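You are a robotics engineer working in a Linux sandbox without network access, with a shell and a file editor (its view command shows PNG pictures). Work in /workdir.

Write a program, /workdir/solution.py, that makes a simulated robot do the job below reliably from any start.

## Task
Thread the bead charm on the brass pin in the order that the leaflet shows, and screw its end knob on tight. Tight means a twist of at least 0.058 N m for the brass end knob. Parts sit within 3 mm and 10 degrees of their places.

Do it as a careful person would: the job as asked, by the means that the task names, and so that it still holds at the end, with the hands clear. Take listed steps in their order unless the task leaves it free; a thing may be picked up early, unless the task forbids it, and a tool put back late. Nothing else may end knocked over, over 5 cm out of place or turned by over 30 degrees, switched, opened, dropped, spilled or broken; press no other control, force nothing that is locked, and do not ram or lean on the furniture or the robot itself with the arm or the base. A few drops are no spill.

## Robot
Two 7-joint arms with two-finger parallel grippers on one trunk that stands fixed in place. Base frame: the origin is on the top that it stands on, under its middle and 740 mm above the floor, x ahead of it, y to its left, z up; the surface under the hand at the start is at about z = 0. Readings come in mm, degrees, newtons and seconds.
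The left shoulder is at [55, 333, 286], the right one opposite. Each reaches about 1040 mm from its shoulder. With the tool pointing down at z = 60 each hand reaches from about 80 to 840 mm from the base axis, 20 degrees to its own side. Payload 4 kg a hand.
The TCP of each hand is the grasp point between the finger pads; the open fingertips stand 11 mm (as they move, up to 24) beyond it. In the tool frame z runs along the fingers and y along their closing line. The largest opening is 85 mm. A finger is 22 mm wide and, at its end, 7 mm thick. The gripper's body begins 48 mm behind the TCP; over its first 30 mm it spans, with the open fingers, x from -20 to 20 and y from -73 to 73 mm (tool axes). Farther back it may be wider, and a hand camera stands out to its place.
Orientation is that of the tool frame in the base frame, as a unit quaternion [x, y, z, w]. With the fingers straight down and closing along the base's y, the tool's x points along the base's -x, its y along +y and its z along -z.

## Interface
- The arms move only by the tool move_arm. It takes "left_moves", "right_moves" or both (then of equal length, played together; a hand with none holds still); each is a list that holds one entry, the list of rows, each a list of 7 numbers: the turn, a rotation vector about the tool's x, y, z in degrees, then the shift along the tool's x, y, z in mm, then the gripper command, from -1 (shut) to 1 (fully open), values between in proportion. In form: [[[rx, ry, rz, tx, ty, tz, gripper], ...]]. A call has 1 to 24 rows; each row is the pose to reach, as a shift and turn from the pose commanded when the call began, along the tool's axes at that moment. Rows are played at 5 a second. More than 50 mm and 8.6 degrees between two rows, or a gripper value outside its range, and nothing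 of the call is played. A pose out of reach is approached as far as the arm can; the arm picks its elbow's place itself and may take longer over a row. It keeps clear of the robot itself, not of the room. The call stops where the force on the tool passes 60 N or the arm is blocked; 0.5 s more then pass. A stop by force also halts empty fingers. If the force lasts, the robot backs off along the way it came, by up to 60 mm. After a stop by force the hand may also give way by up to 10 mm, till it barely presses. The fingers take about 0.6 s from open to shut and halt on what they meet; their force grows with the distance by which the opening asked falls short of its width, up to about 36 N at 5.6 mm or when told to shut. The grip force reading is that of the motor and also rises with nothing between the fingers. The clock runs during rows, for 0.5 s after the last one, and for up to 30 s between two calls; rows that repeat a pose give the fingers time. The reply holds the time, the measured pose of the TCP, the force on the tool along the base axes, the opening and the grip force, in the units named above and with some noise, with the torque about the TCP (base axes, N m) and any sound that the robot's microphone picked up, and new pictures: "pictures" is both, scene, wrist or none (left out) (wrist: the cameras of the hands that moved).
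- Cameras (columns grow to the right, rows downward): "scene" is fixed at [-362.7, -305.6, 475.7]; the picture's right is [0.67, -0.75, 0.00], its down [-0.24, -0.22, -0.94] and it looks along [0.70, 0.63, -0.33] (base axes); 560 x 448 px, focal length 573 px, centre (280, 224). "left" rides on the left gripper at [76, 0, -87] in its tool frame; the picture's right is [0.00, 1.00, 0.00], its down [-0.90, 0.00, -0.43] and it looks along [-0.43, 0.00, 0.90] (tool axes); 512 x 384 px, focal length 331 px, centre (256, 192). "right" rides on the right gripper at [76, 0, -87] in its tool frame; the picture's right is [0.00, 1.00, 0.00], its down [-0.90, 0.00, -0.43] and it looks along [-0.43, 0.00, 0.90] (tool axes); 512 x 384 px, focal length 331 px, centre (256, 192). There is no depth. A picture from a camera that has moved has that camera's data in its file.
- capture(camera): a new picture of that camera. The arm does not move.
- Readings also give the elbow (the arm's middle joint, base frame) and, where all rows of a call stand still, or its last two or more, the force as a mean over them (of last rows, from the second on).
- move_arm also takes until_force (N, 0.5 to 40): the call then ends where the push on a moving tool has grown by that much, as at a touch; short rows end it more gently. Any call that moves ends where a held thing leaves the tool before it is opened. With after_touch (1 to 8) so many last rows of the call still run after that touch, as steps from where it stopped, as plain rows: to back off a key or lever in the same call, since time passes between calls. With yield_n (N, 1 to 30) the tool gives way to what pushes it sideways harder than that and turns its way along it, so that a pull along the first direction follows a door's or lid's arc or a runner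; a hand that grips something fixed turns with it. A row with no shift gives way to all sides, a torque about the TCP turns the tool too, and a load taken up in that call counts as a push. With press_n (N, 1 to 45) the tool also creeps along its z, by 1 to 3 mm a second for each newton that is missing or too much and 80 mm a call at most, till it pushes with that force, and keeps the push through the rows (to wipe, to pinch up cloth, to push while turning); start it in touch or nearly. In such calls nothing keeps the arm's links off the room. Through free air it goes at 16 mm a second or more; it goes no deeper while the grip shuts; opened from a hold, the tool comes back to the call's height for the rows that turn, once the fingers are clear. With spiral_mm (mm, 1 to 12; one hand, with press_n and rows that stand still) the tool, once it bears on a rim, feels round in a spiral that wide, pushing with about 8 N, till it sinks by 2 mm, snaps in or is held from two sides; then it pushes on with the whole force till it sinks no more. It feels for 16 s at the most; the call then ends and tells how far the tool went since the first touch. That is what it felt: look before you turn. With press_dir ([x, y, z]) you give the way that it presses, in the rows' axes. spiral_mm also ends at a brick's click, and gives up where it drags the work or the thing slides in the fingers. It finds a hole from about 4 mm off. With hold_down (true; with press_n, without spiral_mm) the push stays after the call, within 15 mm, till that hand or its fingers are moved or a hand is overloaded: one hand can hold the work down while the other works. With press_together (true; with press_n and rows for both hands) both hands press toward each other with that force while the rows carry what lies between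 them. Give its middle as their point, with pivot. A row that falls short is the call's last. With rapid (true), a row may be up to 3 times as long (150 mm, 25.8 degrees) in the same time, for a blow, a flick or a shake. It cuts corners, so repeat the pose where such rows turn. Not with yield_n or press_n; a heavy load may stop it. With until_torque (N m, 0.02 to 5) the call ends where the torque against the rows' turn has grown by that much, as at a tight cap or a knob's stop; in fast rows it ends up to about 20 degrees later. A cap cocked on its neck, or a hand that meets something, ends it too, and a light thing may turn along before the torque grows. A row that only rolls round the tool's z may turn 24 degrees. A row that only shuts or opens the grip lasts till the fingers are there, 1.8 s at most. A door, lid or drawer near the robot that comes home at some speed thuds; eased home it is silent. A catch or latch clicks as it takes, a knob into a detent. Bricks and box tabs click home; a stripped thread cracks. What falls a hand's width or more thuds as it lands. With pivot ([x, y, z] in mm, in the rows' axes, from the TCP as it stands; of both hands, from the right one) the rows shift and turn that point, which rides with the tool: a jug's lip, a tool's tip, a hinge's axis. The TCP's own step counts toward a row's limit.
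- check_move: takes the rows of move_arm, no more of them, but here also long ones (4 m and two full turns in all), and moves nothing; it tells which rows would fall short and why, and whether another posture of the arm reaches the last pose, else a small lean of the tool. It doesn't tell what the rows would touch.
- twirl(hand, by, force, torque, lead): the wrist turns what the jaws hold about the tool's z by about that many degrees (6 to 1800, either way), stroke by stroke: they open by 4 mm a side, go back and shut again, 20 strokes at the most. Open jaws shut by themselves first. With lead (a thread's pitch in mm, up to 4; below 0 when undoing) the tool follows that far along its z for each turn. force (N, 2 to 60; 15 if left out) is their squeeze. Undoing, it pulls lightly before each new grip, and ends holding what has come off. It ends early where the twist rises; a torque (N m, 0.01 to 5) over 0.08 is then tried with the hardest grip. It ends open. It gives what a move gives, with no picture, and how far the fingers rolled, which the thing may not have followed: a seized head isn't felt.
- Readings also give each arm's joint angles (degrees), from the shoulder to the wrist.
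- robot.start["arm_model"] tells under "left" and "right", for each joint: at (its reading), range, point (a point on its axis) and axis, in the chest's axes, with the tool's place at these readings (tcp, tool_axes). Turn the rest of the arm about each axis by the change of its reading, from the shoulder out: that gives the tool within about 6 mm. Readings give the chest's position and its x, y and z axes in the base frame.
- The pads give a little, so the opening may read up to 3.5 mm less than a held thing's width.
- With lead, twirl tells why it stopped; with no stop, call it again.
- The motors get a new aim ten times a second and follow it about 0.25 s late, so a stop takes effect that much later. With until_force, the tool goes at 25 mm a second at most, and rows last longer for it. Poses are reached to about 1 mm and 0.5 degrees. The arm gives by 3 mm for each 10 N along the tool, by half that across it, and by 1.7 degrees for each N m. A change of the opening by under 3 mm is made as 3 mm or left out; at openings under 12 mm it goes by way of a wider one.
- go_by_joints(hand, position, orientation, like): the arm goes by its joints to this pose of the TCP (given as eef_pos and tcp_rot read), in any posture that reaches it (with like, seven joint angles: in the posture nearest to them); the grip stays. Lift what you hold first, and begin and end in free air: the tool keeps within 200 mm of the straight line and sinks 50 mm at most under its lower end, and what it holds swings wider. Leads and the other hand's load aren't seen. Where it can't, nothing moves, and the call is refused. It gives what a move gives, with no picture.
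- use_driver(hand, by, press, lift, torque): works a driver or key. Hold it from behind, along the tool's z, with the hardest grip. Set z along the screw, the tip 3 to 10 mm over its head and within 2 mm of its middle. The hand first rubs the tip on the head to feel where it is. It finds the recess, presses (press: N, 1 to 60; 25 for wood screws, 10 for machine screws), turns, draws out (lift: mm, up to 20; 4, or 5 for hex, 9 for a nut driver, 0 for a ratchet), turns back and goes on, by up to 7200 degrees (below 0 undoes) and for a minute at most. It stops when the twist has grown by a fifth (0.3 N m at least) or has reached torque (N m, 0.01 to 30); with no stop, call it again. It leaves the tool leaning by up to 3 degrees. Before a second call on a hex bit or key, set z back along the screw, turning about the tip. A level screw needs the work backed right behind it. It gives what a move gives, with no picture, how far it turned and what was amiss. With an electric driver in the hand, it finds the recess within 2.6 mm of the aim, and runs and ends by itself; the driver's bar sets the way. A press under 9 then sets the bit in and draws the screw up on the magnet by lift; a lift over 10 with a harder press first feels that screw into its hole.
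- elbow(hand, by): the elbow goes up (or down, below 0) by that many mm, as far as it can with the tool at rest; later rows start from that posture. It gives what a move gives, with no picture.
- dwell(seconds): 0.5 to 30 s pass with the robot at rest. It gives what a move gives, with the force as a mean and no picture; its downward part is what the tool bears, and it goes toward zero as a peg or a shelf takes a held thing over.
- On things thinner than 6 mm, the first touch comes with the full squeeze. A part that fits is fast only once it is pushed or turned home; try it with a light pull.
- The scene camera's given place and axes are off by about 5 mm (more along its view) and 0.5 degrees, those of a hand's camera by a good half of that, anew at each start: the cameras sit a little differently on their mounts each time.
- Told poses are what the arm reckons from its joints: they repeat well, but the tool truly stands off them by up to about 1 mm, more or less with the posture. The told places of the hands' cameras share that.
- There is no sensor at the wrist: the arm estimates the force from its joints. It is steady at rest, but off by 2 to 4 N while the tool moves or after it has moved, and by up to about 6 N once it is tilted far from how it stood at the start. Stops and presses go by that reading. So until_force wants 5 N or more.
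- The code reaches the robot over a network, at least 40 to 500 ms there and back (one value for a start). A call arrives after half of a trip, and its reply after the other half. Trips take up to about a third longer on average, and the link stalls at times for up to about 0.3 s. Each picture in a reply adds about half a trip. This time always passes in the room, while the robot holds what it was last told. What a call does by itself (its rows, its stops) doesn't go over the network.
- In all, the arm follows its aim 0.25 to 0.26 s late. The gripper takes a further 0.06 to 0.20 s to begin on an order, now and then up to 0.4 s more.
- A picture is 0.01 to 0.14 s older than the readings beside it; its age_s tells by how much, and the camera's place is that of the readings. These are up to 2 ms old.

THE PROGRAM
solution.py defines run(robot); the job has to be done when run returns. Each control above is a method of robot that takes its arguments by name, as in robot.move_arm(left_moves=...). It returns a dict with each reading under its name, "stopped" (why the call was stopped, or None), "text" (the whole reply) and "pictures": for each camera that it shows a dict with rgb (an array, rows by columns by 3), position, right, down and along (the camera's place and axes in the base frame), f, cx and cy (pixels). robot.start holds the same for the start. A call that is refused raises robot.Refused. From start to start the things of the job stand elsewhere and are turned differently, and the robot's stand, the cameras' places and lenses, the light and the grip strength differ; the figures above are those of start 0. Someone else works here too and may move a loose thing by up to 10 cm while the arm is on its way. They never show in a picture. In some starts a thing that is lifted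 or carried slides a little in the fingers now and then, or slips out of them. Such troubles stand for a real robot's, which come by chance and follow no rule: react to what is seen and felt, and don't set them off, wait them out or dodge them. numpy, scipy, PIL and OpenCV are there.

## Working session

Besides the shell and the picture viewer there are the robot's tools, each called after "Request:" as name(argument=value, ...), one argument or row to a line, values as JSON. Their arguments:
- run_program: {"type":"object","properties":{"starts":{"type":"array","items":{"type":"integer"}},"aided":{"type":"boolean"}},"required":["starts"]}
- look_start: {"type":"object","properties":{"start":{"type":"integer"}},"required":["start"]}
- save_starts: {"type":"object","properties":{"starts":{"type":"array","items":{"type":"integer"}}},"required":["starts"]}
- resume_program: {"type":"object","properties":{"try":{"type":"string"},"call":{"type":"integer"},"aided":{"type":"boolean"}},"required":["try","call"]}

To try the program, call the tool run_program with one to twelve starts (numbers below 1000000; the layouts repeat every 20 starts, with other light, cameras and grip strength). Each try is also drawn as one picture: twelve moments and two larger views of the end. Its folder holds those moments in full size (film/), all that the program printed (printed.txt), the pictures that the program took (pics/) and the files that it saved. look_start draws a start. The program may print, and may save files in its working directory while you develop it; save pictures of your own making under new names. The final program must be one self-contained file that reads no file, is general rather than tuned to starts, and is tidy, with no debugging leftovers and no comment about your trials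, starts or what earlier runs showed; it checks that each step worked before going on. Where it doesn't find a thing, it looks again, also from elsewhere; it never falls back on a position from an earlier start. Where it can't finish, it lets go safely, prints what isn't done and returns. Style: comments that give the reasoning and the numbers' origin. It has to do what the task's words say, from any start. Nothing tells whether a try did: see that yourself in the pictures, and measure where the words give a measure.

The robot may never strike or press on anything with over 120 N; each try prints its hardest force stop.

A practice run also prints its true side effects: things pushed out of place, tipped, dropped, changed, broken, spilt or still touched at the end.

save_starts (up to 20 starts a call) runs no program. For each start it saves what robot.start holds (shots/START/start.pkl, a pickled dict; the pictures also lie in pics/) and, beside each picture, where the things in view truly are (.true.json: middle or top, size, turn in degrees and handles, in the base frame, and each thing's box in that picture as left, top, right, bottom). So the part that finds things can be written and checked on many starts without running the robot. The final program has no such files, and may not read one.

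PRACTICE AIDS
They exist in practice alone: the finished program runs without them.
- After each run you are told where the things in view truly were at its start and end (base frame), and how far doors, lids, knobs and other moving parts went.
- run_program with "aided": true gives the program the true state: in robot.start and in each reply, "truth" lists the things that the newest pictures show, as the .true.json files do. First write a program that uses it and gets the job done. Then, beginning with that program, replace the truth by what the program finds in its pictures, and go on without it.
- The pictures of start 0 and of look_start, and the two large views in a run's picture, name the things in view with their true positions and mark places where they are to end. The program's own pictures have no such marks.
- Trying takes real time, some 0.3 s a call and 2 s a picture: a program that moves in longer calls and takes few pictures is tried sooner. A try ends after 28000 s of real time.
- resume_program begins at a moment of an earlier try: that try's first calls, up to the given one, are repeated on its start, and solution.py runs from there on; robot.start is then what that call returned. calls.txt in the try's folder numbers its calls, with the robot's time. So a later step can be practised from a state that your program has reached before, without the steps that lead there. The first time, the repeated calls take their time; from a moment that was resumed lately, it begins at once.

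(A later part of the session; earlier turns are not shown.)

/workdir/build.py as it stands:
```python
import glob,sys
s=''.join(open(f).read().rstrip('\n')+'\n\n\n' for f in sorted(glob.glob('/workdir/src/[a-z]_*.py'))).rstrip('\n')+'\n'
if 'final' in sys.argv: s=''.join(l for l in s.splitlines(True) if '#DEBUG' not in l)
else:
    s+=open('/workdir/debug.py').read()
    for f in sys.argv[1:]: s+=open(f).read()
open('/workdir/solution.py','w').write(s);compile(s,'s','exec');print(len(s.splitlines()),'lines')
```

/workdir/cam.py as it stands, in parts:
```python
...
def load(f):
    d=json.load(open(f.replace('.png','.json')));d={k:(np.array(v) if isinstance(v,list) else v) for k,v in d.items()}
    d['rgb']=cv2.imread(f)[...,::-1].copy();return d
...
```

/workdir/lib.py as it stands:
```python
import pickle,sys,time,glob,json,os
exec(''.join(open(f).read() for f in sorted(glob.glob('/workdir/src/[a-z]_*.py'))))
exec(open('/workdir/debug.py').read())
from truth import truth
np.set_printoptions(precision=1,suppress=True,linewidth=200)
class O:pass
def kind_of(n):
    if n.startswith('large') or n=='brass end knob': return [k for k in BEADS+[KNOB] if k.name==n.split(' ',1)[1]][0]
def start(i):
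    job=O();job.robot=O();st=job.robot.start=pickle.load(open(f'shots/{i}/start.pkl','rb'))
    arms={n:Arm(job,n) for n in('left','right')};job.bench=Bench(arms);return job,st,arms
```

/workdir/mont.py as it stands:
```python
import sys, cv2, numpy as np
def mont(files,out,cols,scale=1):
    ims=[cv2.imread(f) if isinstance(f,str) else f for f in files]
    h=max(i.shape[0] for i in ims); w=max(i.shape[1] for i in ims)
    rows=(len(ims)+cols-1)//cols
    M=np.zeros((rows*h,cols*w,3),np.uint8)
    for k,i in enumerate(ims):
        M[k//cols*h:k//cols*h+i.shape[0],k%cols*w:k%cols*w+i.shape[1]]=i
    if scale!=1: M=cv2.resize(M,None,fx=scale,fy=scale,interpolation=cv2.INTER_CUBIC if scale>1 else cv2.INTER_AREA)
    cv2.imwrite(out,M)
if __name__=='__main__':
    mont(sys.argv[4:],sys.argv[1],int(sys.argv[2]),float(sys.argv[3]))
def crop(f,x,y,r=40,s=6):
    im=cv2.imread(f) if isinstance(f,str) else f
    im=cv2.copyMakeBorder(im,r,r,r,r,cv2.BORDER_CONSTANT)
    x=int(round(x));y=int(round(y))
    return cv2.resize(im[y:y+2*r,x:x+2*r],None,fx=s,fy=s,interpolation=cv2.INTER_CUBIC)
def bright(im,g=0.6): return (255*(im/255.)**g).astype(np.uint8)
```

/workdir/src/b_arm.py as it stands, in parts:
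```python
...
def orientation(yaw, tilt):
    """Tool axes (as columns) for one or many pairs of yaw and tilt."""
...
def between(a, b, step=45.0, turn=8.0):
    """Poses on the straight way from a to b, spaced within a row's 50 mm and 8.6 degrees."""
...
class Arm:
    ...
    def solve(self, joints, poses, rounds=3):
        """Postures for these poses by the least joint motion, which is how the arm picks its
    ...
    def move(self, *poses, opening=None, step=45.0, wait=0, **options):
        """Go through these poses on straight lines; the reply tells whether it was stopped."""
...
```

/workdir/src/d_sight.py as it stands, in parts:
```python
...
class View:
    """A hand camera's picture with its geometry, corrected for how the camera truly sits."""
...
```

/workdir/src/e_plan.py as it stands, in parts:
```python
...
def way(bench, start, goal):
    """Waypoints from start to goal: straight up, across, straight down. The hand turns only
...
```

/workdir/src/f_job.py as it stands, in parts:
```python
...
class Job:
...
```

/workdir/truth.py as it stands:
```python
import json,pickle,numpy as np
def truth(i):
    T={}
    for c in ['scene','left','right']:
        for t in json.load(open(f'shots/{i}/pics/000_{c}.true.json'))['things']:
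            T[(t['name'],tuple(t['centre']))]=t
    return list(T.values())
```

```bash
cd /workdir && head -42 runs/015_start22/notes.txt | cut -c1-250; cat > calls.py <<'EOF'
import pickle,sys,numpy as np
np.set_printoptions(precision=0,suppress=True,linewidth=200)
class Any:
    def __init__(s,*a):pass
L=pickle.load(open(sys.argv[1]+'/log.pkl','rb'));a,b=float(sys.argv[2]),float(sys.argv[3])
for l in L:
    if l[0]=='call' and a<=l[3]['clock']<=b and l[1]!='capture':
        h=l[2].get('hand') or ('left' if 'left_moves' in l[2] else 'right');r=l[3]
        print(r['clock'],l[1][:4],h[0],np.array(r[h+'_eef_pos']).round(1).tolist(),np.array(r[h+'_joint angles']),'e',np.array(r[h+'_elbow']),'F',np.array(r[h+'_wrist_force']),r[h+'_width'],(r['stopped'] or '')[:50])
EOF
python3 calls.py runs/015_start22 0 110
```

```text
[16] SWING off [ 21.  -0.  -1. 116.  10.  36.  10.] [29.4, -0.4, 7.0, 116.5, 10.0, 36.1, 10.1]
[19] SWING off [  0.   0.   0. 125.  20.   0.  20.] [18.4, -0.6, 18.3, 125.4, 18.7, 0.3, 21.5]
[28] SWING off [  21.    0.    1.  107.    0.   73. -166.] [4.4, 0.3, -15.8, 106.7, 0.2, 72.9, -166.3]
[31] SWING off [  -4.    0.  -24.  107.    0.   73. -130.] [4.4, -0.1, -15.6, 107.1, -0.2, 72.9, -129.3]
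[34] SWING off [-13.   0. -33. 107.   0.  73. -93.] [4.7, -0.3, -15.5, 107.3, 0.0, 72.9, -93.1]
[36] SWING off [-21.   0. -41. 107.   0.  73. -57.] [5.1, -0.6, -15.2, 107.5, -0.1, 73.0, -56.9]
[39] SWING off [-30.   0. -50. 107.   0.  73. -20.] [5.7, -0.8, -14.9, 107.8, -0.1, 73.0, -20.6]
[40] #17 view 0 left
[44] #19 view 1 left
[48] #21 view 2 left
[52] #23 view 3 left
[52] survey [321. 230.] 493.00 [507.00 0.08] [0.13 0.31 0.11] 2 0 [<agate [193.5  53.5  10.5]  s=1.04> <end [433.8 375.1   8.5]  s=0.71> <china [449.6 198.3  10. ]  s=0.83> <quartz [277.  122.5  21. ]  s=0.79> <obsidian [286.8 167.7   7.5]  s=0.90> <
[52] cost 0.78 1.06 141 19
[52] cost 0.76 1.02 138 19
[84] SWING off [ 65.   0.  45. 107.   0.  73. 101.] [51.0, 0.4, 30.8, 106.6, -0.2, 73.1, 101.3]
[87] SWING off [ 24.   0.   4. 107.  -0.  73.  61.] [49.7, -0.3, 29.6, 107.3, 0.1, 73.1, 61.0]
[90] SWING off [ -3.   0. -23. 107.  -0.  73.  20.] [17.3, -0.4, -2.7, 107.3, -0.2, 73.2, 20.4]
[93] SWING off [-30.   0. -50. 107.   0.  73. -20.] [-14.1, -0.4, -34.4, 107.3, -0.1, 73.1, -20.3]
[93] grasp left <[266.6 235.5  25.7 220.  -50. ] off [-6.5  0.  19.8] up -50 False>
[98] #28 move_arm: the left upper arm leant on something, up to 16 N | stopped in row 1 (left hand): the arm was blocked; the commanded pose is now the measured one [330.0, 232.6, 321.9] 85.2
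[98] ELBOW near wall 57.10000000000002 [97.2, -15.6, 61.1, 109.6, 15.7, 76.2, -41.3]
[98] RETRY turquoise bead the left arm did not get through: stopped in row 1 (left hand): the arm was blocked; the commanded pose is now the measured one
[108] SWING off [ 43.   0.  23. 107.  -0.  73. -34.] [78.9, -1.3, 58.4, 107.8, 1.2, 73.0, -35.3]
[112] SWING off [  6.   0. -14. 107.  -0.  73. -27.] [33.3, -0.8, 13.2, 107.8, 0.0, 72.9, -27.2]
[115] SWING off [-30.   0. -50. 107.   0.  73. -20.] [-2.5, -0.6, -22.9, 107.6, -0.2, 73.1, -20.6]
[115] grasp left <[266.6 235.5  25.7 220.  -50. ] off [-6.5  0.  19.8] up -50 False>
[121] #33 move_arm: the left upper arm leant on something, up to 64 N | stopped in row 3 (left hand): the arm was blocked (upper arm on something outside); the commanded pose is now  [332.5, 226.8, 305.7] 27.2
[121] ELBOW near wall 55.10000000000002 [113.2, -17.7, 73.3, 109.7, 19.1, 76.9, -45.5]
[121] RETRY turquoise bead the left arm did not get through: stopped in row 3 (left hand): the arm was blocked (upper arm on something outside); the commanded pose is now the measured one
[128] #34 go_by_joints: the left upper arm leant on something, up to 12 N [349.0, 214.4, 305.1] 27.2
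[128] SWING off [ 93.   0.  73. 107.   0.  73. -46.] [86.8, -0.3, 66.1, 107.1, 0.4, 72.8, -46.2]
[131] SWING off [ 48.  -0.  27. 107.   0.  73. -37.] [60.9, -0.7, 40.4, 107.5, 0.6, 72.7, -37.8]
[134] SWING off [  9.  -0. -11. 107.   0.  73. -29.] [26.0, -0.5, 5.5, 107.5, 0.3, 73.1, -28.9]
[138] SWING off [-30.   0. -50. 107.   0.  73. -20.] [-11.1, -0.4, -31.3, 107.4, -0.2, 73.0, -20.4]
[138] grasp left <[266.6 235.5  25.7 220.  -50. ] off [-6.5  0.  19.8] up -50 False>
[142] #38 move_arm: the left upper arm leant on something, up to 41 N | stopped in row 4 (left hand): the arm was blocked (upper arm on something outside); the commanded pose is now  [328.5, 230.8, 307.9] 27.2
[142] ELBOW near wall 56.10000000000002 [101.2, -16.0, 63.2, 111.9, 17.8, 74.2, -45.7]
[142] RETRY turquoise bead the left arm did not get through: stopped in row 4 (left hand): the arm was blocked (upper arm on something outside); the commanded pose is now the measured one
[152] SWING off [ 45.   0.  25. 107.  -0.  73. -37.] [82.4, -1.4, 62.0, 107.8, 1.4, 72.9, -38.3]
[156] SWING off [  8.   0. -12. 107.  -0.  73. -29.] [54.4, -1.5, 33.7, 108.3, 1.0, 72.8, -29.7]
[161] SWING off [-30.   0. -50. 107.   0.  73. -20.] [0.8, -0.7, -19.3, 107.7, -0.4, 73.0, -20.1]
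[161] grasp left <[266.6 235.5  25.7 220.  -50. ] off [-6.5  0.  19.8] up -50 False>
2.3 go_b r [369.2, -8.6, 321.0] [ 46.  19.   0.  81.  -0.  80. 134.] e [ 158. -236.  684.] F [ 3. -0. -0.] 85.2 
4.2 go_b r [271.1, -116.0, 305.1] [ 44.   0.  -1. 107.   0.  73. 134.] e [  64. -334.  707.] F [ 3. -2.  1.] 85.2 
7.3 go_b r [271.0, -116.5, 304.9] [ 43.  -0.  -2. 107.   0.  73.  89.] e [  63. -334.  707.] F [ 1. -0. -0.] 85.2 
10.3 go_b r [271.3, -116.4, 304.7] [ 43.   0.  -2. 107.   0.  73.  45.] e [  65. -333.  707.] F [1. 0. 1.] 85.2 
13.3 go_b r [271.0, -116.4, 304.7] [ 42.  -0.  -3. 107.  -0.  73.   0.] e [  63. -335.  707.] F [ 2. -0.  0.] 85.2 
16.0 go_b r [465.1, -195.7, 297.1] [ 29.  -0.   7. 116.  10.  36.  10.] e [  60. -336.  707.] F [ 2. -1.  0.] 85.2 
18.6 go_b r [570.7, -328.4, 348.9] [ 18.  -1.  18. 125.  19.   0.  22.] e [  59. -336.  707.] F [ 3. -2. -1.] 85.2 
21.0 go_b r [640.2, -309.9, 386.4] [  5.   9.  16. 123.  50. -32.   5.] e [ 129. -330.  701.] F [ 2. -2.  2.] 85.2 
23.5 go_b r [587.0, -238.0, 349.0] [ -9.  19.  14. 122.  81. -66. -11.] e [ 196. -356.  683.] F [ 4. -1.  1.] 85.2 
26.0 go_b r [424.3, -220.3, 336.5] [-22.  29.  12. 120. 112. -99. -27.] e [ 246. -413.  654.] F [ 4. -0.  0.] 85.2 
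28.2 go_b l [341.6, 225.3, 305.5] [   4.    0.  -16.  107.    0.   73. -166.] e [ 61. 336. 707.] F [-0.  3. -1.] 85.2 
30.9 go_b l [338.8, 225.5, 305.3] [   4.   -0.  -16.  107.   -0.   73. -129.] e [ 58. 336. 707.] F [-1.  2. -0.] 85.2 
33.5 go_b l [337.2, 226.2, 304.9] [  5.  -0. -16. 107.   0.  73. -93.] e [ 57. 336. 707.] F [-0.  0.  0.] 85.2 
36.1 go_b l [334.5, 225.7, 305.0] [  5.  -1. -15. 108.  -0.  73. -57.] e [ 55. 336. 707.] F [-1.  2. -1.] 85.2 
38.8 go_b l [332.3, 225.4, 304.8] [  6.  -1. -15. 108.  -0.  73. -21.] e [ 53. 336. 707.] F [-2.  2. -1.] 85.2 
40.2 move l [339.3, 229.8, 330.7] [  6. -18. -18. 121.   5.  54. -27.] e [-73. 349. 685.] F [-2.  1. -2.] 85.2 
44.4 move l [354.2, 227.9, 329.2] [   2.   15.  -47.   96.   27.   94. -142.] e [165. 335. 693.] F [ 0.  2. -2.] 85.2 
48.3 move l [354.5, 228.6, 330.6] [ 11. -16. -14. 120.   8.  53. -29.] e [-51. 357. 691.] F [-3.  0. -2.] 85.2 
52.4 move l [353.3, 227.7, 329.9] [ 40.  -2.  45. 109. -24.  76. 101.] e [ 55. 343. 706.] F [-2.  0.  0.] 85.2 
84.5 go_b l [348.1, 219.5, 305.5] [ 51.   0.  31. 107.  -0.  73. 101.] e [ 69. 329. 707.] F [-1.  2. -2.] 85.2 
87.4 go_b l [344.1, 223.6, 304.6] [ 50.  -0.  30. 107.   0.  73.  61.] e [ 65. 333. 707.] F [-1.  1. -1.] 85.2 
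90.5 go_b l [338.4, 226.2, 305.4] [ 17.  -0.  -3. 107.  -0.  73.  20.] e [ 59. 336. 707.] F [-0.  1. -1.] 85.2 
93.4 go_b l [331.9, 225.3, 305.0] [-14.  -0. -34. 107.  -0.  73. -20.] e [ 52. 335. 707.] F [-1.  1. -1.] 85.2 
98.0 move l [330.0, 232.6, 321.9] [ 97. -16.  61. 110.  16.  76. -41.] e [ 82. 436. 693.] F [-2.  1. -1.] 85.2 stopped in row 1 (left hand): the arm was blocked;
105.4 go_b l [349.3, 217.2, 305.0] [ 79.   0.  59. 107.  -0.  73. -41.] e [ 70. 325. 707.] F [-2.  0. -0.] 85.2 
107.8 go_b l [345.8, 223.4, 304.8] [ 79.  -1.  58. 108.   1.  73. -35.] e [ 68. 335. 707.] F [-0.  0. -1.] 85.2 
```

```bash
cd /workdir && cat > x1.py <<'EOF'


def rows_for(arm, poses):
    todo, last = [], arm.pose
    for pose in poses:
        todo += between(last, np.array(pose, float)); last = todo[-1]
    part = np.array(todo)
    turns = Rotation.from_matrix(arm.frame.T @ orientation(part[:, 3], part[:, 4]))
    return np.c_[turns.as_rotvec(degrees=True), (part[:, :3] - arm.tcp) @ arm.frame, np.full(len(part), 0)], part
def run(robot):
    import pickle
    if 'arm_model' not in robot.start: print(robot.start.keys())
    job = Job(robot); L = job.left; L.yaw = 180
    job.bench.pin = np.array([321., 230])
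    goal = np.array([266.6, 235.5, 70.7, 220., -50.])
    rows, part = rows_for(L, way(job.bench, L.pose, goal)[1:])
    r = robot.check_move(left_moves=[rows.tolist()])
    print({k: v for k, v in r.items() if k != 'pictures'})
    for p in part[2::2]:
        q = L.solve(L.joints[None], p[None], 10)[0][0]
        r = L.move(p)
        print(p.round(), L.joints, q.round(), r['left_elbow'], r['clock'], r['stopped'])
        if r['left_elbow'][1] > 390: break
EOF
python3 build.py x1.py
```

```text
1354 lines
```

Request:
resume_program(
  try="runs/015_start22",
  call=27,
)

```text
start 22: the program ran to its end; ended at 104 s after 8 calls; force stops 0; side effects: none; picture: runs/016_start22/film.png
truly, at the start (base frame, mm): large turquoise bead middle [276.0, 244.0, 8.0], turned -21.0 degrees; large china bead middle [450.0, 200.0, 10.0], turned -78.0 degrees; large agate bead middle [194.0, 55.0, 11.0], turned 86.0 degrees; large walnut bead middle [404.0, 212.0, 9.0], turned 120.0 degrees; large jade bead middle [314.0, 371.0, 21.0], turned 88.0 degrees; large amber bead middle [345.0, 346.0, 9.0], turned -30.0 degrees; large obsidian bead middle [287.0, 169.0, 7.0], turned -31.0 degrees; brass end knob middle [434.0, 376.0, 8.0], turned 155.0 degrees; leaflet middle [602.0, 215.0, 133.0], turned -95.0 degrees; brass bead pin middle [320.0, 233.0, 86.0], turned -90.0 degrees; bead board middle [330.0, 98.0, 8.0], turned -90.0 degrees; large quartz bead middle [278.0, 124.0, 21.0], turned -90.0 degrees; large amethyst bead middle [319.0, 409.0, 19.0], turned -106.0 degrees; bead board middle [262.0, 399.0, 8.0], turned -106.0 degrees; large glass bead middle [204.0, 388.0, 21.0], turned -106.0 degrees; drive wheel middle [421.0, -182.0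, 26.0], turned -90.0 degrees
truly, at the end (base frame, mm): large turquoise bead middle [276.0, 244.0, 8.0], turned -21.0 degrees; large china bead middle [450.0, 200.0, 10.0], turned -78.0 degrees; large agate bead middle [194.0, 55.0, 11.0], turned 86.0 degrees; large walnut bead middle [404.0, 212.0, 9.0], turned 120.0 degrees; large jade bead middle [314.0, 371.0, 21.0], turned 88.0 degrees; large amber bead middle [345.0, 346.0, 9.0], turned -30.0 degrees; large obsidian bead middle [287.0, 169.0, 7.0], turned -31.0 degrees; brass end knob middle [434.0, 376.0, 8.0], turned 155.0 degrees; brass bead pin middle [320.0, 233.0, 86.0], turned -90.0 degrees; large quartz bead middle [278.0, 124.0, 21.0], turned -90.0 degrees; bead board middle [330.0, 98.0, 8.0], turned -90.0 degrees; large glass bead middle [204.0, 388.0, 21.0], turned -106.0 degrees; bead board middle [262.0, 399.0, 8.0], turned -106.0 degrees; large amethyst bead middle [319.0, 409.0, 19.0], turned -106.0 degrees; drive wheel middle [421.0, -182.0, 26.0], turned -90.0 degrees; leaflet middle [602.0, 215.0, 133.0], turned -95.0 degrees
{'stopped': None, 'text': 'every row is in reach', 'every row is in reach': ''}
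[324. 227. 295. 185.  -6.] [-15.4  -6.3 -34.7 113.9  -1.4  65.8 -23.8] [-15.  -6. -34. 114.  -1.  66. -24.] [10.0, 323.1, 704.0] 94.3 None
[307. 229. 275. 195. -19.] [-17.  -17.  -40.8 125.6   1.1  52.7 -39.6] [-17. -17. -41. 125.   1.  53. -40.] [-64.2, 299.1, 686.9] 95.6 None
[291. 232. 255. 205. -31.] [-26.  -28.2 -57.1 133.4   3.5  44.4 -58.7] [-25. -27. -57. 133.   6.  45. -61.] [-126.0, 247.9, 654.0] 96.6 None
[275. 234. 235. 215. -44.] [-36.6 -44.4 -73.5 136.5  -1.1  42.6 -71.4] [-36. -42. -74. 137.   2.  42. -75.] [-185.1, 160.1, 582.1] 97.6 None
[267. 236. 225. 220. -50.] [-39.9 -53.1 -79.4 136.1  -4.5  44.5 -76.5] [-40. -53. -80. 136.  -4.  45. -77.] [-207.9, 120.1, 534.0] 98.4 None
[267. 236. 148. 220. -50.] [-48.3 -58.8 -96.  141.3 -16.   32.5 -78.1] [-49. -58. -97. 141. -15.  32. -79.] [-191.1, 67.0, 498.1] 99.5 None
[267. 236.  71. 220. -50.] [ -78.   -49.3 -148.3  143.6   54.8   25.7 -171.1] [ -57.  -66. -115.  143.  -29.   20.  -80.] [-23.9, 19.9, 558.0] 104.0 None
```

```bash
cd /workdir && grep -A14 'done obsid' runs/015_start25/notes.txt | cut -c1-250; grep 'grasp\|move_arm' runs/015_start25/notes.txt | tail -14 | cut -c1-230; echo; grep -A22 'done jade' runs/015_start24/notes.txt | cut -c1-250; grep -h 'SWING\|ELBOW\|leant\|heard' runs/015_start2[045]/notes.txt | wc -l;  grep -h 'ELBOW\|leant\|heard' runs/015_start2[045]/notes.txt | cut -c1-200
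```

```text
[327] done obsidian bead
[331] grasp left <[323.9 432.6  35.8 270.   20. ] off [ 0.7  0.  20.8] up 20 False>
[336] #170 view 32 left
[336] close [<end [324.5 426.3  15.8]  s=0.75>] 0.53
[336]       truth [([324.0, 427.0, 16.0], 0)]
[340] #172 move_arm: stopped in row 6 (left hand): the force on the tool changed by as much as was asked; the commanded pose now li [324.5, 432.3, 46.2] 24.8
[340] RETRY end knob the fingers met something on the way down
[342] grasp left <[324.5 433.   35.8 270.   20. ] off [ 0.7  0.  20.8] up 20 False>
[347] #176 view 33 left
[347] close [<end [324.6 426.2  16.2]  s=0.74>] 0.47
[347]       truth [([324.0, 427.0, 16.0], 0)]
[351] #178 move_arm: stopped in row 7 (left hand): the force on the tool changed by as much as was asked; the commanded pose now li [324.5, 432.6, 45.8] 24.4
[351] RETRY end knob the fingers met something on the way down
[354] grasp left <[324.6 432.5  35.8 270.   20. ] off [ 0.7  0.  20.8] up 20 False>
[358] #182 view 34 left
[366] grasp left <[324.2 432.5  35.8 270.   20. ] off [ 0.7  0.  20.8] up 20 False>
[374] #190 move_arm: stopped in row 6 (left hand): the force on the tool changed by as much as was asked; the commanded pose now li [324.2, 433.0, 45.6] 24.8
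[377] grasp left <[324.3 432.8  35.8 270.   20. ] off [ 0.7  0.  20.8] up 20 False>
[386] #196 move_arm: stopped in row 7 (left hand): the force on the tool changed by as much as was asked; the commanded pose now li [324.4, 433.6, 45.6] 24.8
[389] grasp left <[324.5 433.1  35.8 270.   20. ] off [ 0.7  0.  20.8] up 20 False>
[398] #202 move_arm: stopped in row 6 (left hand): the force on the tool changed by as much as was asked; the commanded pose now li [324.4, 432.7, 45.9] 24.8
[400] grasp left <[324.3 432.8  35.8 270.   20. ] off [ 0.7  0.  20.8] up 20 False>
[409] #208 move_arm: stopped in row 7 (left hand): the force on the tool changed by as much as was asked; the commanded pose now li [324.1, 433.1, 45.6] 24.8
[412] grasp left <[324.3 432.8  35.8 270.   20. ] off [ 0.7  0.  20.8] up 20 False>
[421] #214 move_arm: stopped in row 7 (left hand): the force on the tool changed by as much as was asked; the commanded pose now li [324.1, 433.2, 45.7] 24.4
[424] grasp left <[324.4 432.4  35.8 270.   20. ] off [ 0.7  0.  20.8] up 20 False>
[432] #220 move_arm: stopped in row 6 (left hand): the force on the tool changed by as much as was asked; the commanded pose now li [324.7, 433.8, 45.8] 24.4
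[435] grasp left <[324.3 432.8  35.8 270.   20. ] off [ 0.7  0.  20.8] up 20 False>
[445] #226 move_arm: stopped in row 7 (left hand): the force on the tool changed by as much as was asked; the commanded pose now li [325.1, 431.5, 46.4] 24.8

[311] done jade bead
[314] grasp left <[292.8 122.1  27.5 100.   10. ] off [ 4.   0.  18.1] up 10 True>
[321] #155 view 29 left
[321] close [<amber [292.7 121.4   9.1]  s=1.01>] 0.56
[321]       truth [([292.0, 123.0, 9.0], 0)]
[326] #157 move_arm: stopped in row 7 (left hand): the force on the tool changed by as much as was asked; the commanded pose now li [292.4, 122.2, 36.1] 29.6
[326] RETRY amber bead the fingers met something on the way down
[328] grasp left <[292.7 118.4  28.4  90.   25. ] off [ 5.5  0.  18.8] up 25 True>
[331] #161 view 30 left
[331] close [<amber [292.1 121.8   9.4]  s=1.00>] 0.58
[331]       truth [([292.0, 123.0, 9.0], 0)]
[351] #170 view 31 left
[351] #171 view 32 right
[351] aim [270.92 181.82 190.43] [<amber [272.1 181.2 191.5]  s=0.67> <amber [271.2 181.6 189.4]  s=0.75>] [[271.94 182.15 162.34] [270.68 182.14 162.65]]
[351] met [271.74 179.   190.15] [271.3  182.36 162.56] [0.19 0.50] [ 3.07  0.83 20.25] [ 5.51  0.   18.81]
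[351]       truth [([271.0, 180.0, 191.0], 1)]
[357] fed [270.57 188.15 191.21 270.    25.  ] [271.   188.3  179.6  269.76  25.5 ] 11.61
[361] #179 view 33 right
[361] on pin [271.3  182.36 131.56] [<amber [270.8 182.2 131.4]  s=0.72>] [-0.26  0.26 -1.21] 0.19
[361]       truth [([270.0, 183.0, 132.0], 0)]
[361] done amber bead
[365] grasp left <[408.8 348.3  26.  330.    0. ] off [ 0.   0.  18.5] up 0 True>
[369] #182 view 34 left
12
```

```bash
cd /workdir && cat > logv.py <<'EOF'
from lib import *
from mont import mont,crop,bright
def load(run): return pickle.load(open(glob.glob(f'runs/{run}*')[0]+'/log.pkl','rb'))
def views(L): return [l for l in L if l[0]=='view']
def mk(l):
    a=O();a.__dict__.update(l[3]);p=dict(l[2]);p['rgb']=cv2.imdecode(p['rgb'],1);v=View(p,a);v.bgr=p['rgb'][...,::-1].copy();v.truth=l[4];v.clock=l[5];v.arm=a;return v
if __name__=='__main__':
    V=views(load(sys.argv[1]));ims=[bright(mk(V[int(k)]).bgr,.8) for k in sys.argv[2:]]
    mont(ims,'v/l.png',min(3,len(ims)))
EOF
grep 'view' runs/015_start25/notes.txt | tail -11 | tr '\n' ' '; python3 logv.py 015_start25 1 -10 -9 -8 -7 -6
```

```text
[327] #167 view 31 right [336] #170 view 32 left [347] #176 view 33 left [358] #182 view 34 left [370] #188 view 35 left [382] #194 view 36 left [393] #200 view 37 left [404] #206 view 38 left [417] #212 view 39 left [428] #218 view 40 left [440] #224 view 41 left 
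```

View /workdir/v/l.png

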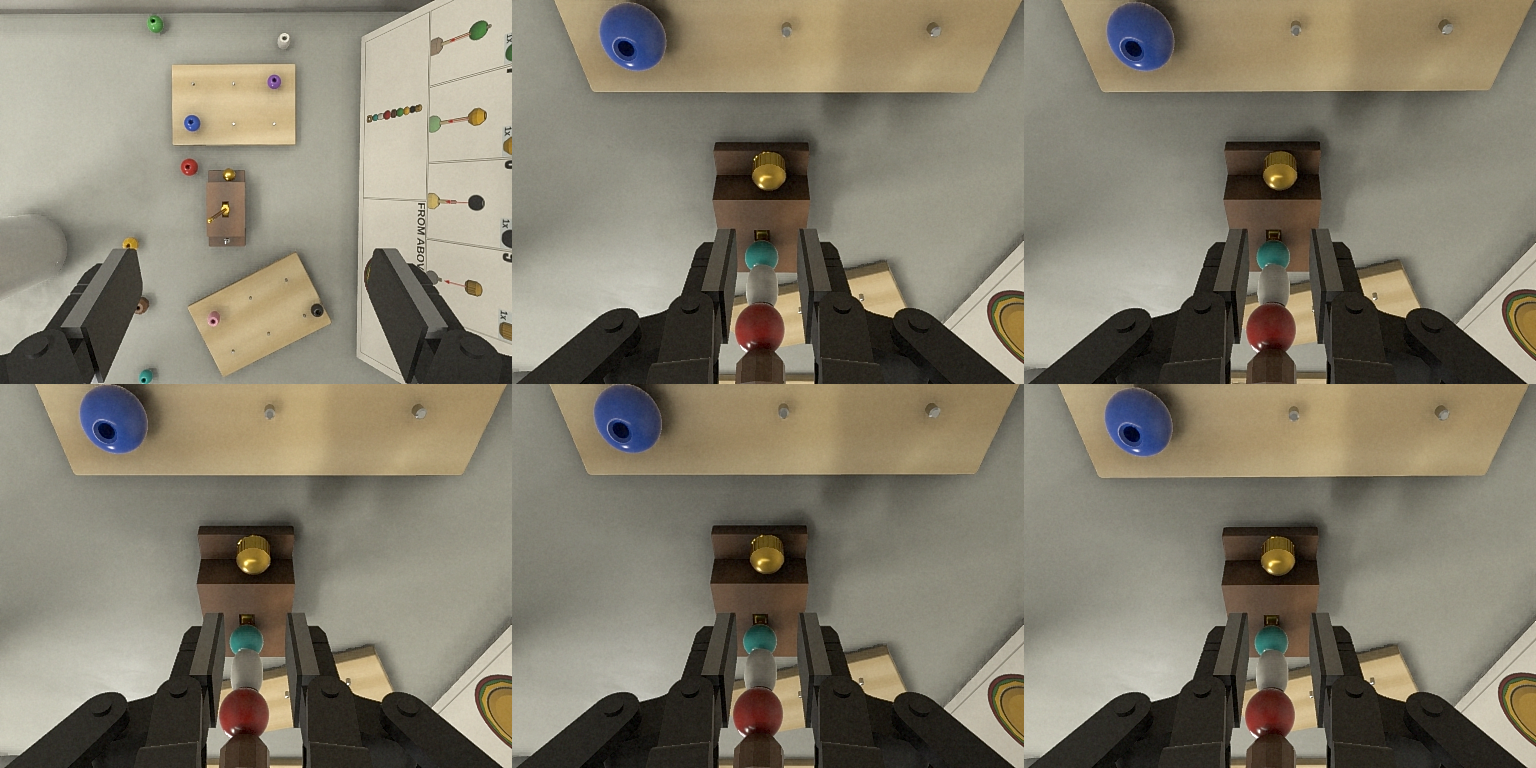

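```bash
cd /workdir && python3 -c "
from lib import *
from mont import *
for i in (0,7,12):
    st=pickle.load(open(f'shots/{i}/start.pkl','rb'));p=st['pictures']['scene']
    e=np.array(p['position']);ax=np.array([p['right'],p['down'],p['along']]).T
    im=np.ascontiguousarray(p['rgb'][...,::-1]);im=bright(im,.6)
    for x in (-100,-50,0,50):
      for z in range(0,600,100):
        l=(np.array([x,0,z])-e)@ax;u=np.array([p['cx'],p['cy']])+p['f']*l[:2]/l[2]
        cv2.circle(im,tuple(np.int32(u).tolist()),3,(0,0,255) if x==0 else (0,255,0),-1)
    cv2.imwrite(f'v/m{i}.png',im)
mont(['v/m0.png','v/m7.png','v/m12.png'],'v/l.png',3,0.8)
"
```

```text
(no output)
```

View /workdir/v/l.png

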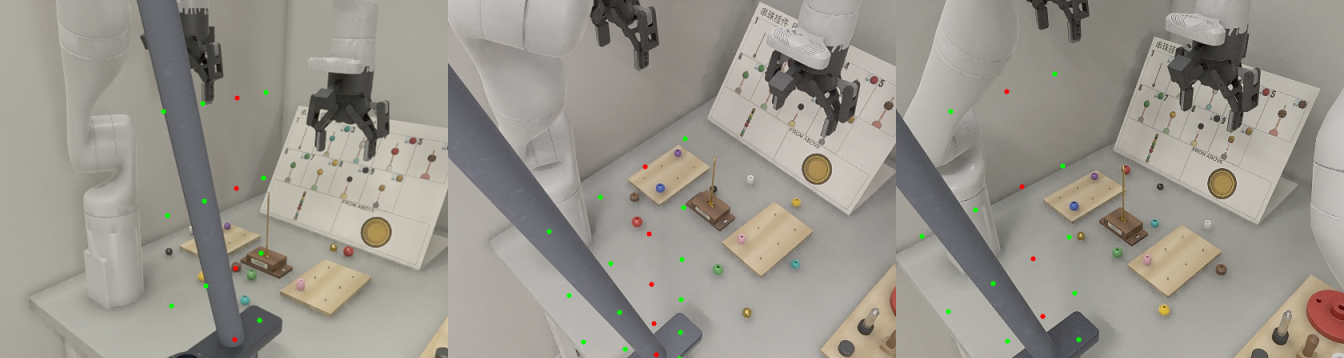

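```bash
cd /workdir && ls && wc -l src/*.py && cat src/a_head.py src/b_arm.py
```

```text
build.py
calib.pkl
calib1.py
calls.py
cam.py
colstat.py
debug.py
ed.py
explib.py
lib.py
logv.py
mont.py
obstest.py
pics
plantest.py
ptest.py
runs
seeds.py
shots
simik.py
solution.py
src
st.py
start0
t1.py
truth.py
v
vtest.py
why.py
why2.py
why3.py
x1.py
   25 src/a_head.py
  149 src/b_arm.py
  161 src/c_bench.py
  387 src/d_sight.py
  123 src/e_plan.py
  442 src/f_job.py
 1287 total
"""Thread the bead charm on the brass pin and screw its end knob on.

Lengths are in mm and angles in degrees, in the base frame unless said otherwise.
"""
from collections import namedtuple
from itertools import combinations

import cv2
import numpy as np
from scipy.spatial.transform import Rotation

UP = np.array([0.0, 0.0, 1.0])


class GiveUp(Exception):
    """The job cannot go on; the message says why."""


class Retry(Exception):
    """One attempt failed, and another may work; the message says why."""


def unit(v):
    return v / np.linalg.norm(v, axis=-1, keepdims=True)


# ----------------------------------------------------------------------------- arms
# A hand's pose is (x, y, z, yaw, tilt), with the closing line always level. At yaw 0
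# the camera is on the -x side; a positive tilt leans the hand over to the camera's side.

def orientation(yaw, tilt):
    """Tool axes (as columns) for one or many pairs of yaw and tilt."""
    a, t = np.radians(np.broadcast_arrays(yaw, tilt))
    side = np.stack([-np.cos(a), -np.sin(a), 0 * a], -1)
    y = np.stack([-np.sin(a), np.cos(a), 0 * a], -1)
    z = -np.sin(t)[..., None] * side - np.cos(t)[..., None] * UP
    return np.stack([np.cross(y, z), y, z], -1)


def between(a, b, step=45.0, turn=8.0):
    """Poses on the straight way from a to b, spaced within a row's 50 mm and 8.6 degrees."""
    d = b - a
    n = max(np.linalg.norm(d[..., :3], axis=-1).max() / step,
            np.linalg.norm(d[..., 3:], axis=-1).max() / turn, 1.0)
    n = int(np.ceil(n))
    return [a + d * (k + 1) / n for k in range(n)]


class Arm:
    """One arm: its readings, its moves, and a model that foretells its posture."""

    def __init__(self, job, name):
        self.job, self.name = job, name
        model = job.robot.start["arm_model"][name]
        chest = np.array(job.robot.start["chest position"])
        self.at, self.limits = np.array(model["at"]), np.array(model["range"])
        self.points, self.axes = np.array(model["point"]) + chest, unit(np.array(model["axis"]))
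        self.tool = np.array(model["tcp"]) + chest, np.array(model["tool_axes"]).T
        self.grip = 1.0
        self.camera_shift, self.camera_turn = np.zeros(3), np.zeros(3)
        self.yaw = 360.0 if name == "left" else 0.0
        self.read(job.robot.start)

    def read(self, reply):
        self.tcp = np.array(reply[self.name + "_eef_pos"], float)
        self.frame = Rotation.from_quat(reply[self.name + "_tcp_rot"]).as_matrix()
        self.joints = np.array(reply[self.name + "_joint angles"], float)
        self.width = reply[self.name + "_width"]

    @property
    def pose(self):
        """The measured pose, its yaw counted on from the last one asked for."""
        x, y, z = self.frame.T
        yaw = self.yaw + (np.degrees(np.arctan2(-y[0], y[1])) - self.yaw + 180) % 360 - 180
        return np.array([*self.tcp, yaw, np.degrees(np.arctan2(-x[2], -z[2]))])

    def forward(self, joints):
        """TCP, tool axes, joint points and joint axes for many postures at once."""
        n = len(joints)
        turn, shift = np.tile(np.eye(3), (n, 1, 1)), np.zeros((n, 3))
        own = Rotation.from_rotvec((np.radians(joints - self.at)[..., None] * self.axes)
                                   .reshape(-1, 3)).as_matrix().reshape(n, 7, 3, 3)
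        points, axes = np.empty((n, 7, 3)), np.empty((n, 7, 3))
        for k in range(7):
            points[:, k], axes[:, k] = turn @ self.points[k] + shift, turn @ self.axes[k]
            turn = turn @ own[:, k]
            shift = points[:, k] - turn @ self.points[k]
        return turn @ self.tool[0] + shift, turn @ self.tool[1], points, axes

    def solve(self, joints, poses, rounds=3):
        """Postures for these poses by the least joint motion, which is how the arm picks its
        elbow's place away from its stops; also how far each falls short, in mm."""
        joints, goal = joints.copy(), orientation(poses[:, 3], poses[:, 4])
        for k in range(rounds + 1):
            tcp, frame, points, axes = self.forward(joints)
            miss = np.c_[(poses[:, :3] - tcp) / 300,
                         Rotation.from_matrix(goal @ frame.transpose(0, 2, 1)).as_rotvec()]
            if k == rounds:
                return joints, points, 300 * np.linalg.norm(miss, axis=1)
            jac = np.concatenate([np.cross(axes, tcp[:, None] - points) / 300, axes], 2)
            gram = jac.transpose(0, 2, 1) @ jac + 1e-3 * np.eye(6)
            step = np.degrees(jac @ np.linalg.solve(gram, miss[..., None]))[..., 0]
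            joints += step / np.maximum(1, np.abs(step).max(1, keepdims=True) / 20)

    def can_follow(self, ways, joints):
        """For ways[n, waypoint, 5]: whether the arm gets along each from this posture, within
        its joints' ranges and clear of the room and of the other arm."""
        joints, last = np.tile(joints, (len(ways), 1)), ways[:, 0]
        # The elbow joint may come close to its stop; near the others the arm swings its elbow.
        spare = np.array([12, 10, 12, 1, 12, 8, 15])
        good = np.ones(len(ways), bool)
        for k in range(1, ways.shape[1]):
            for poses in between(last, ways[:, k], 60, 15):
                joints, points, short = self.solve(joints, poses)
                good &= (short < 3) & (joints > self.limits[:, 0] + spare).all(1)
                good &= (joints < self.limits[:, 1] - spare).all(1)
                # With the upper arm upright and its hinge crosswise, the elbow may dart to either side.
                good &= (np.abs(joints[:, 1]) > 10) | (np.abs(np.cos(np.radians(joints[:, 2]))) > 0.45)
                good &= self.job.bench.arm_room(poses, points, self.name) > 0
            last = ways[:, k]
        return good

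    def move(self, *poses, opening=None, step=45.0, wait=0, **options):
        """Go through these poses on straight lines; the reply tells whether it was stopped."""
        if opening is not None:
            self.grip = float(np.clip(opening / 42.5 - 1, -1, 1))
        todo, last = [], self.pose
        for pose in poses:
            todo += between(last, np.array(pose, float), step)
            last = todo[-1]
        todo += [last] * wait
        while True:
            part, todo = np.array(todo[:20]), todo[20:]
            turns = Rotation.from_matrix(self.frame.T @ orientation(part[:, 3], part[:, 4]))
            rows = np.c_[turns.as_rotvec(degrees=True), (part[:, :3] - self.tcp) @ self.frame,
                         np.full(len(part), self.grip)]
            self.yaw = part[-1, 3]
            reply = self.job.call("move_arm", **{self.name + "_moves": [rows.tolist()]}, **options)
            if reply["stopped"] or not todo:
                return reply

    def go(self, *poses, **options):
        """A move through free air, which has to arrive."""
        reply = self.move(*poses, **options)
        if reply["stopped"] or np.linalg.norm(self.tcp - np.array(poses[-1])[:3]) > 8:
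            raise Retry(f"the {self.name} arm did not get through: {reply['stopped']}")
        return reply

    def swing(self, *postures, yaw):
        """Go through these postures by the joints, in free air; yaw is the hand's at the last.
        A long move by joints may take a way of its own, so this goes in hops of 45 degrees."""
        self.yaw = yaw
        for goal in postures:
            hops = int(np.ceil(np.abs(goal - self.joints).max() / 45))
            for joints in np.linspace(self.joints, goal, hops + 1)[1:]:
                tcp, frame, _, _ = self.forward(joints[None])
                reply = self.job.call("go_by_joints", hand=self.name, position=tcp[0].tolist(),
                                      orientation=Rotation.from_matrix(frame[0]).as_quat().tolist(),
                                      like=joints.tolist())
                if reply["stopped"]:
                    raise Retry(f"the {self.name} arm did not get through: {reply['stopped']}")

    def home(self, twist):
        """The pose and the posture at home. There the upper arm stands upright, and its twist
        (the third joint) sets the side to which the elbow will lean as the arm reaches out."""
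        azimuth, yaw = (20, 180) if self.name == "left" else (45, -135)
        joints = np.array([twist + azimuth, 0, twist, 107, 0, 73, -20.0 * (self.name == "left")])
        return np.array([*self.forward(joints[None])[0][0], yaw, 0]), joints

    def view(self):
        reply = self.job.call("capture", camera=self.name)
        return View(reply["pictures"][self.name], self)
```

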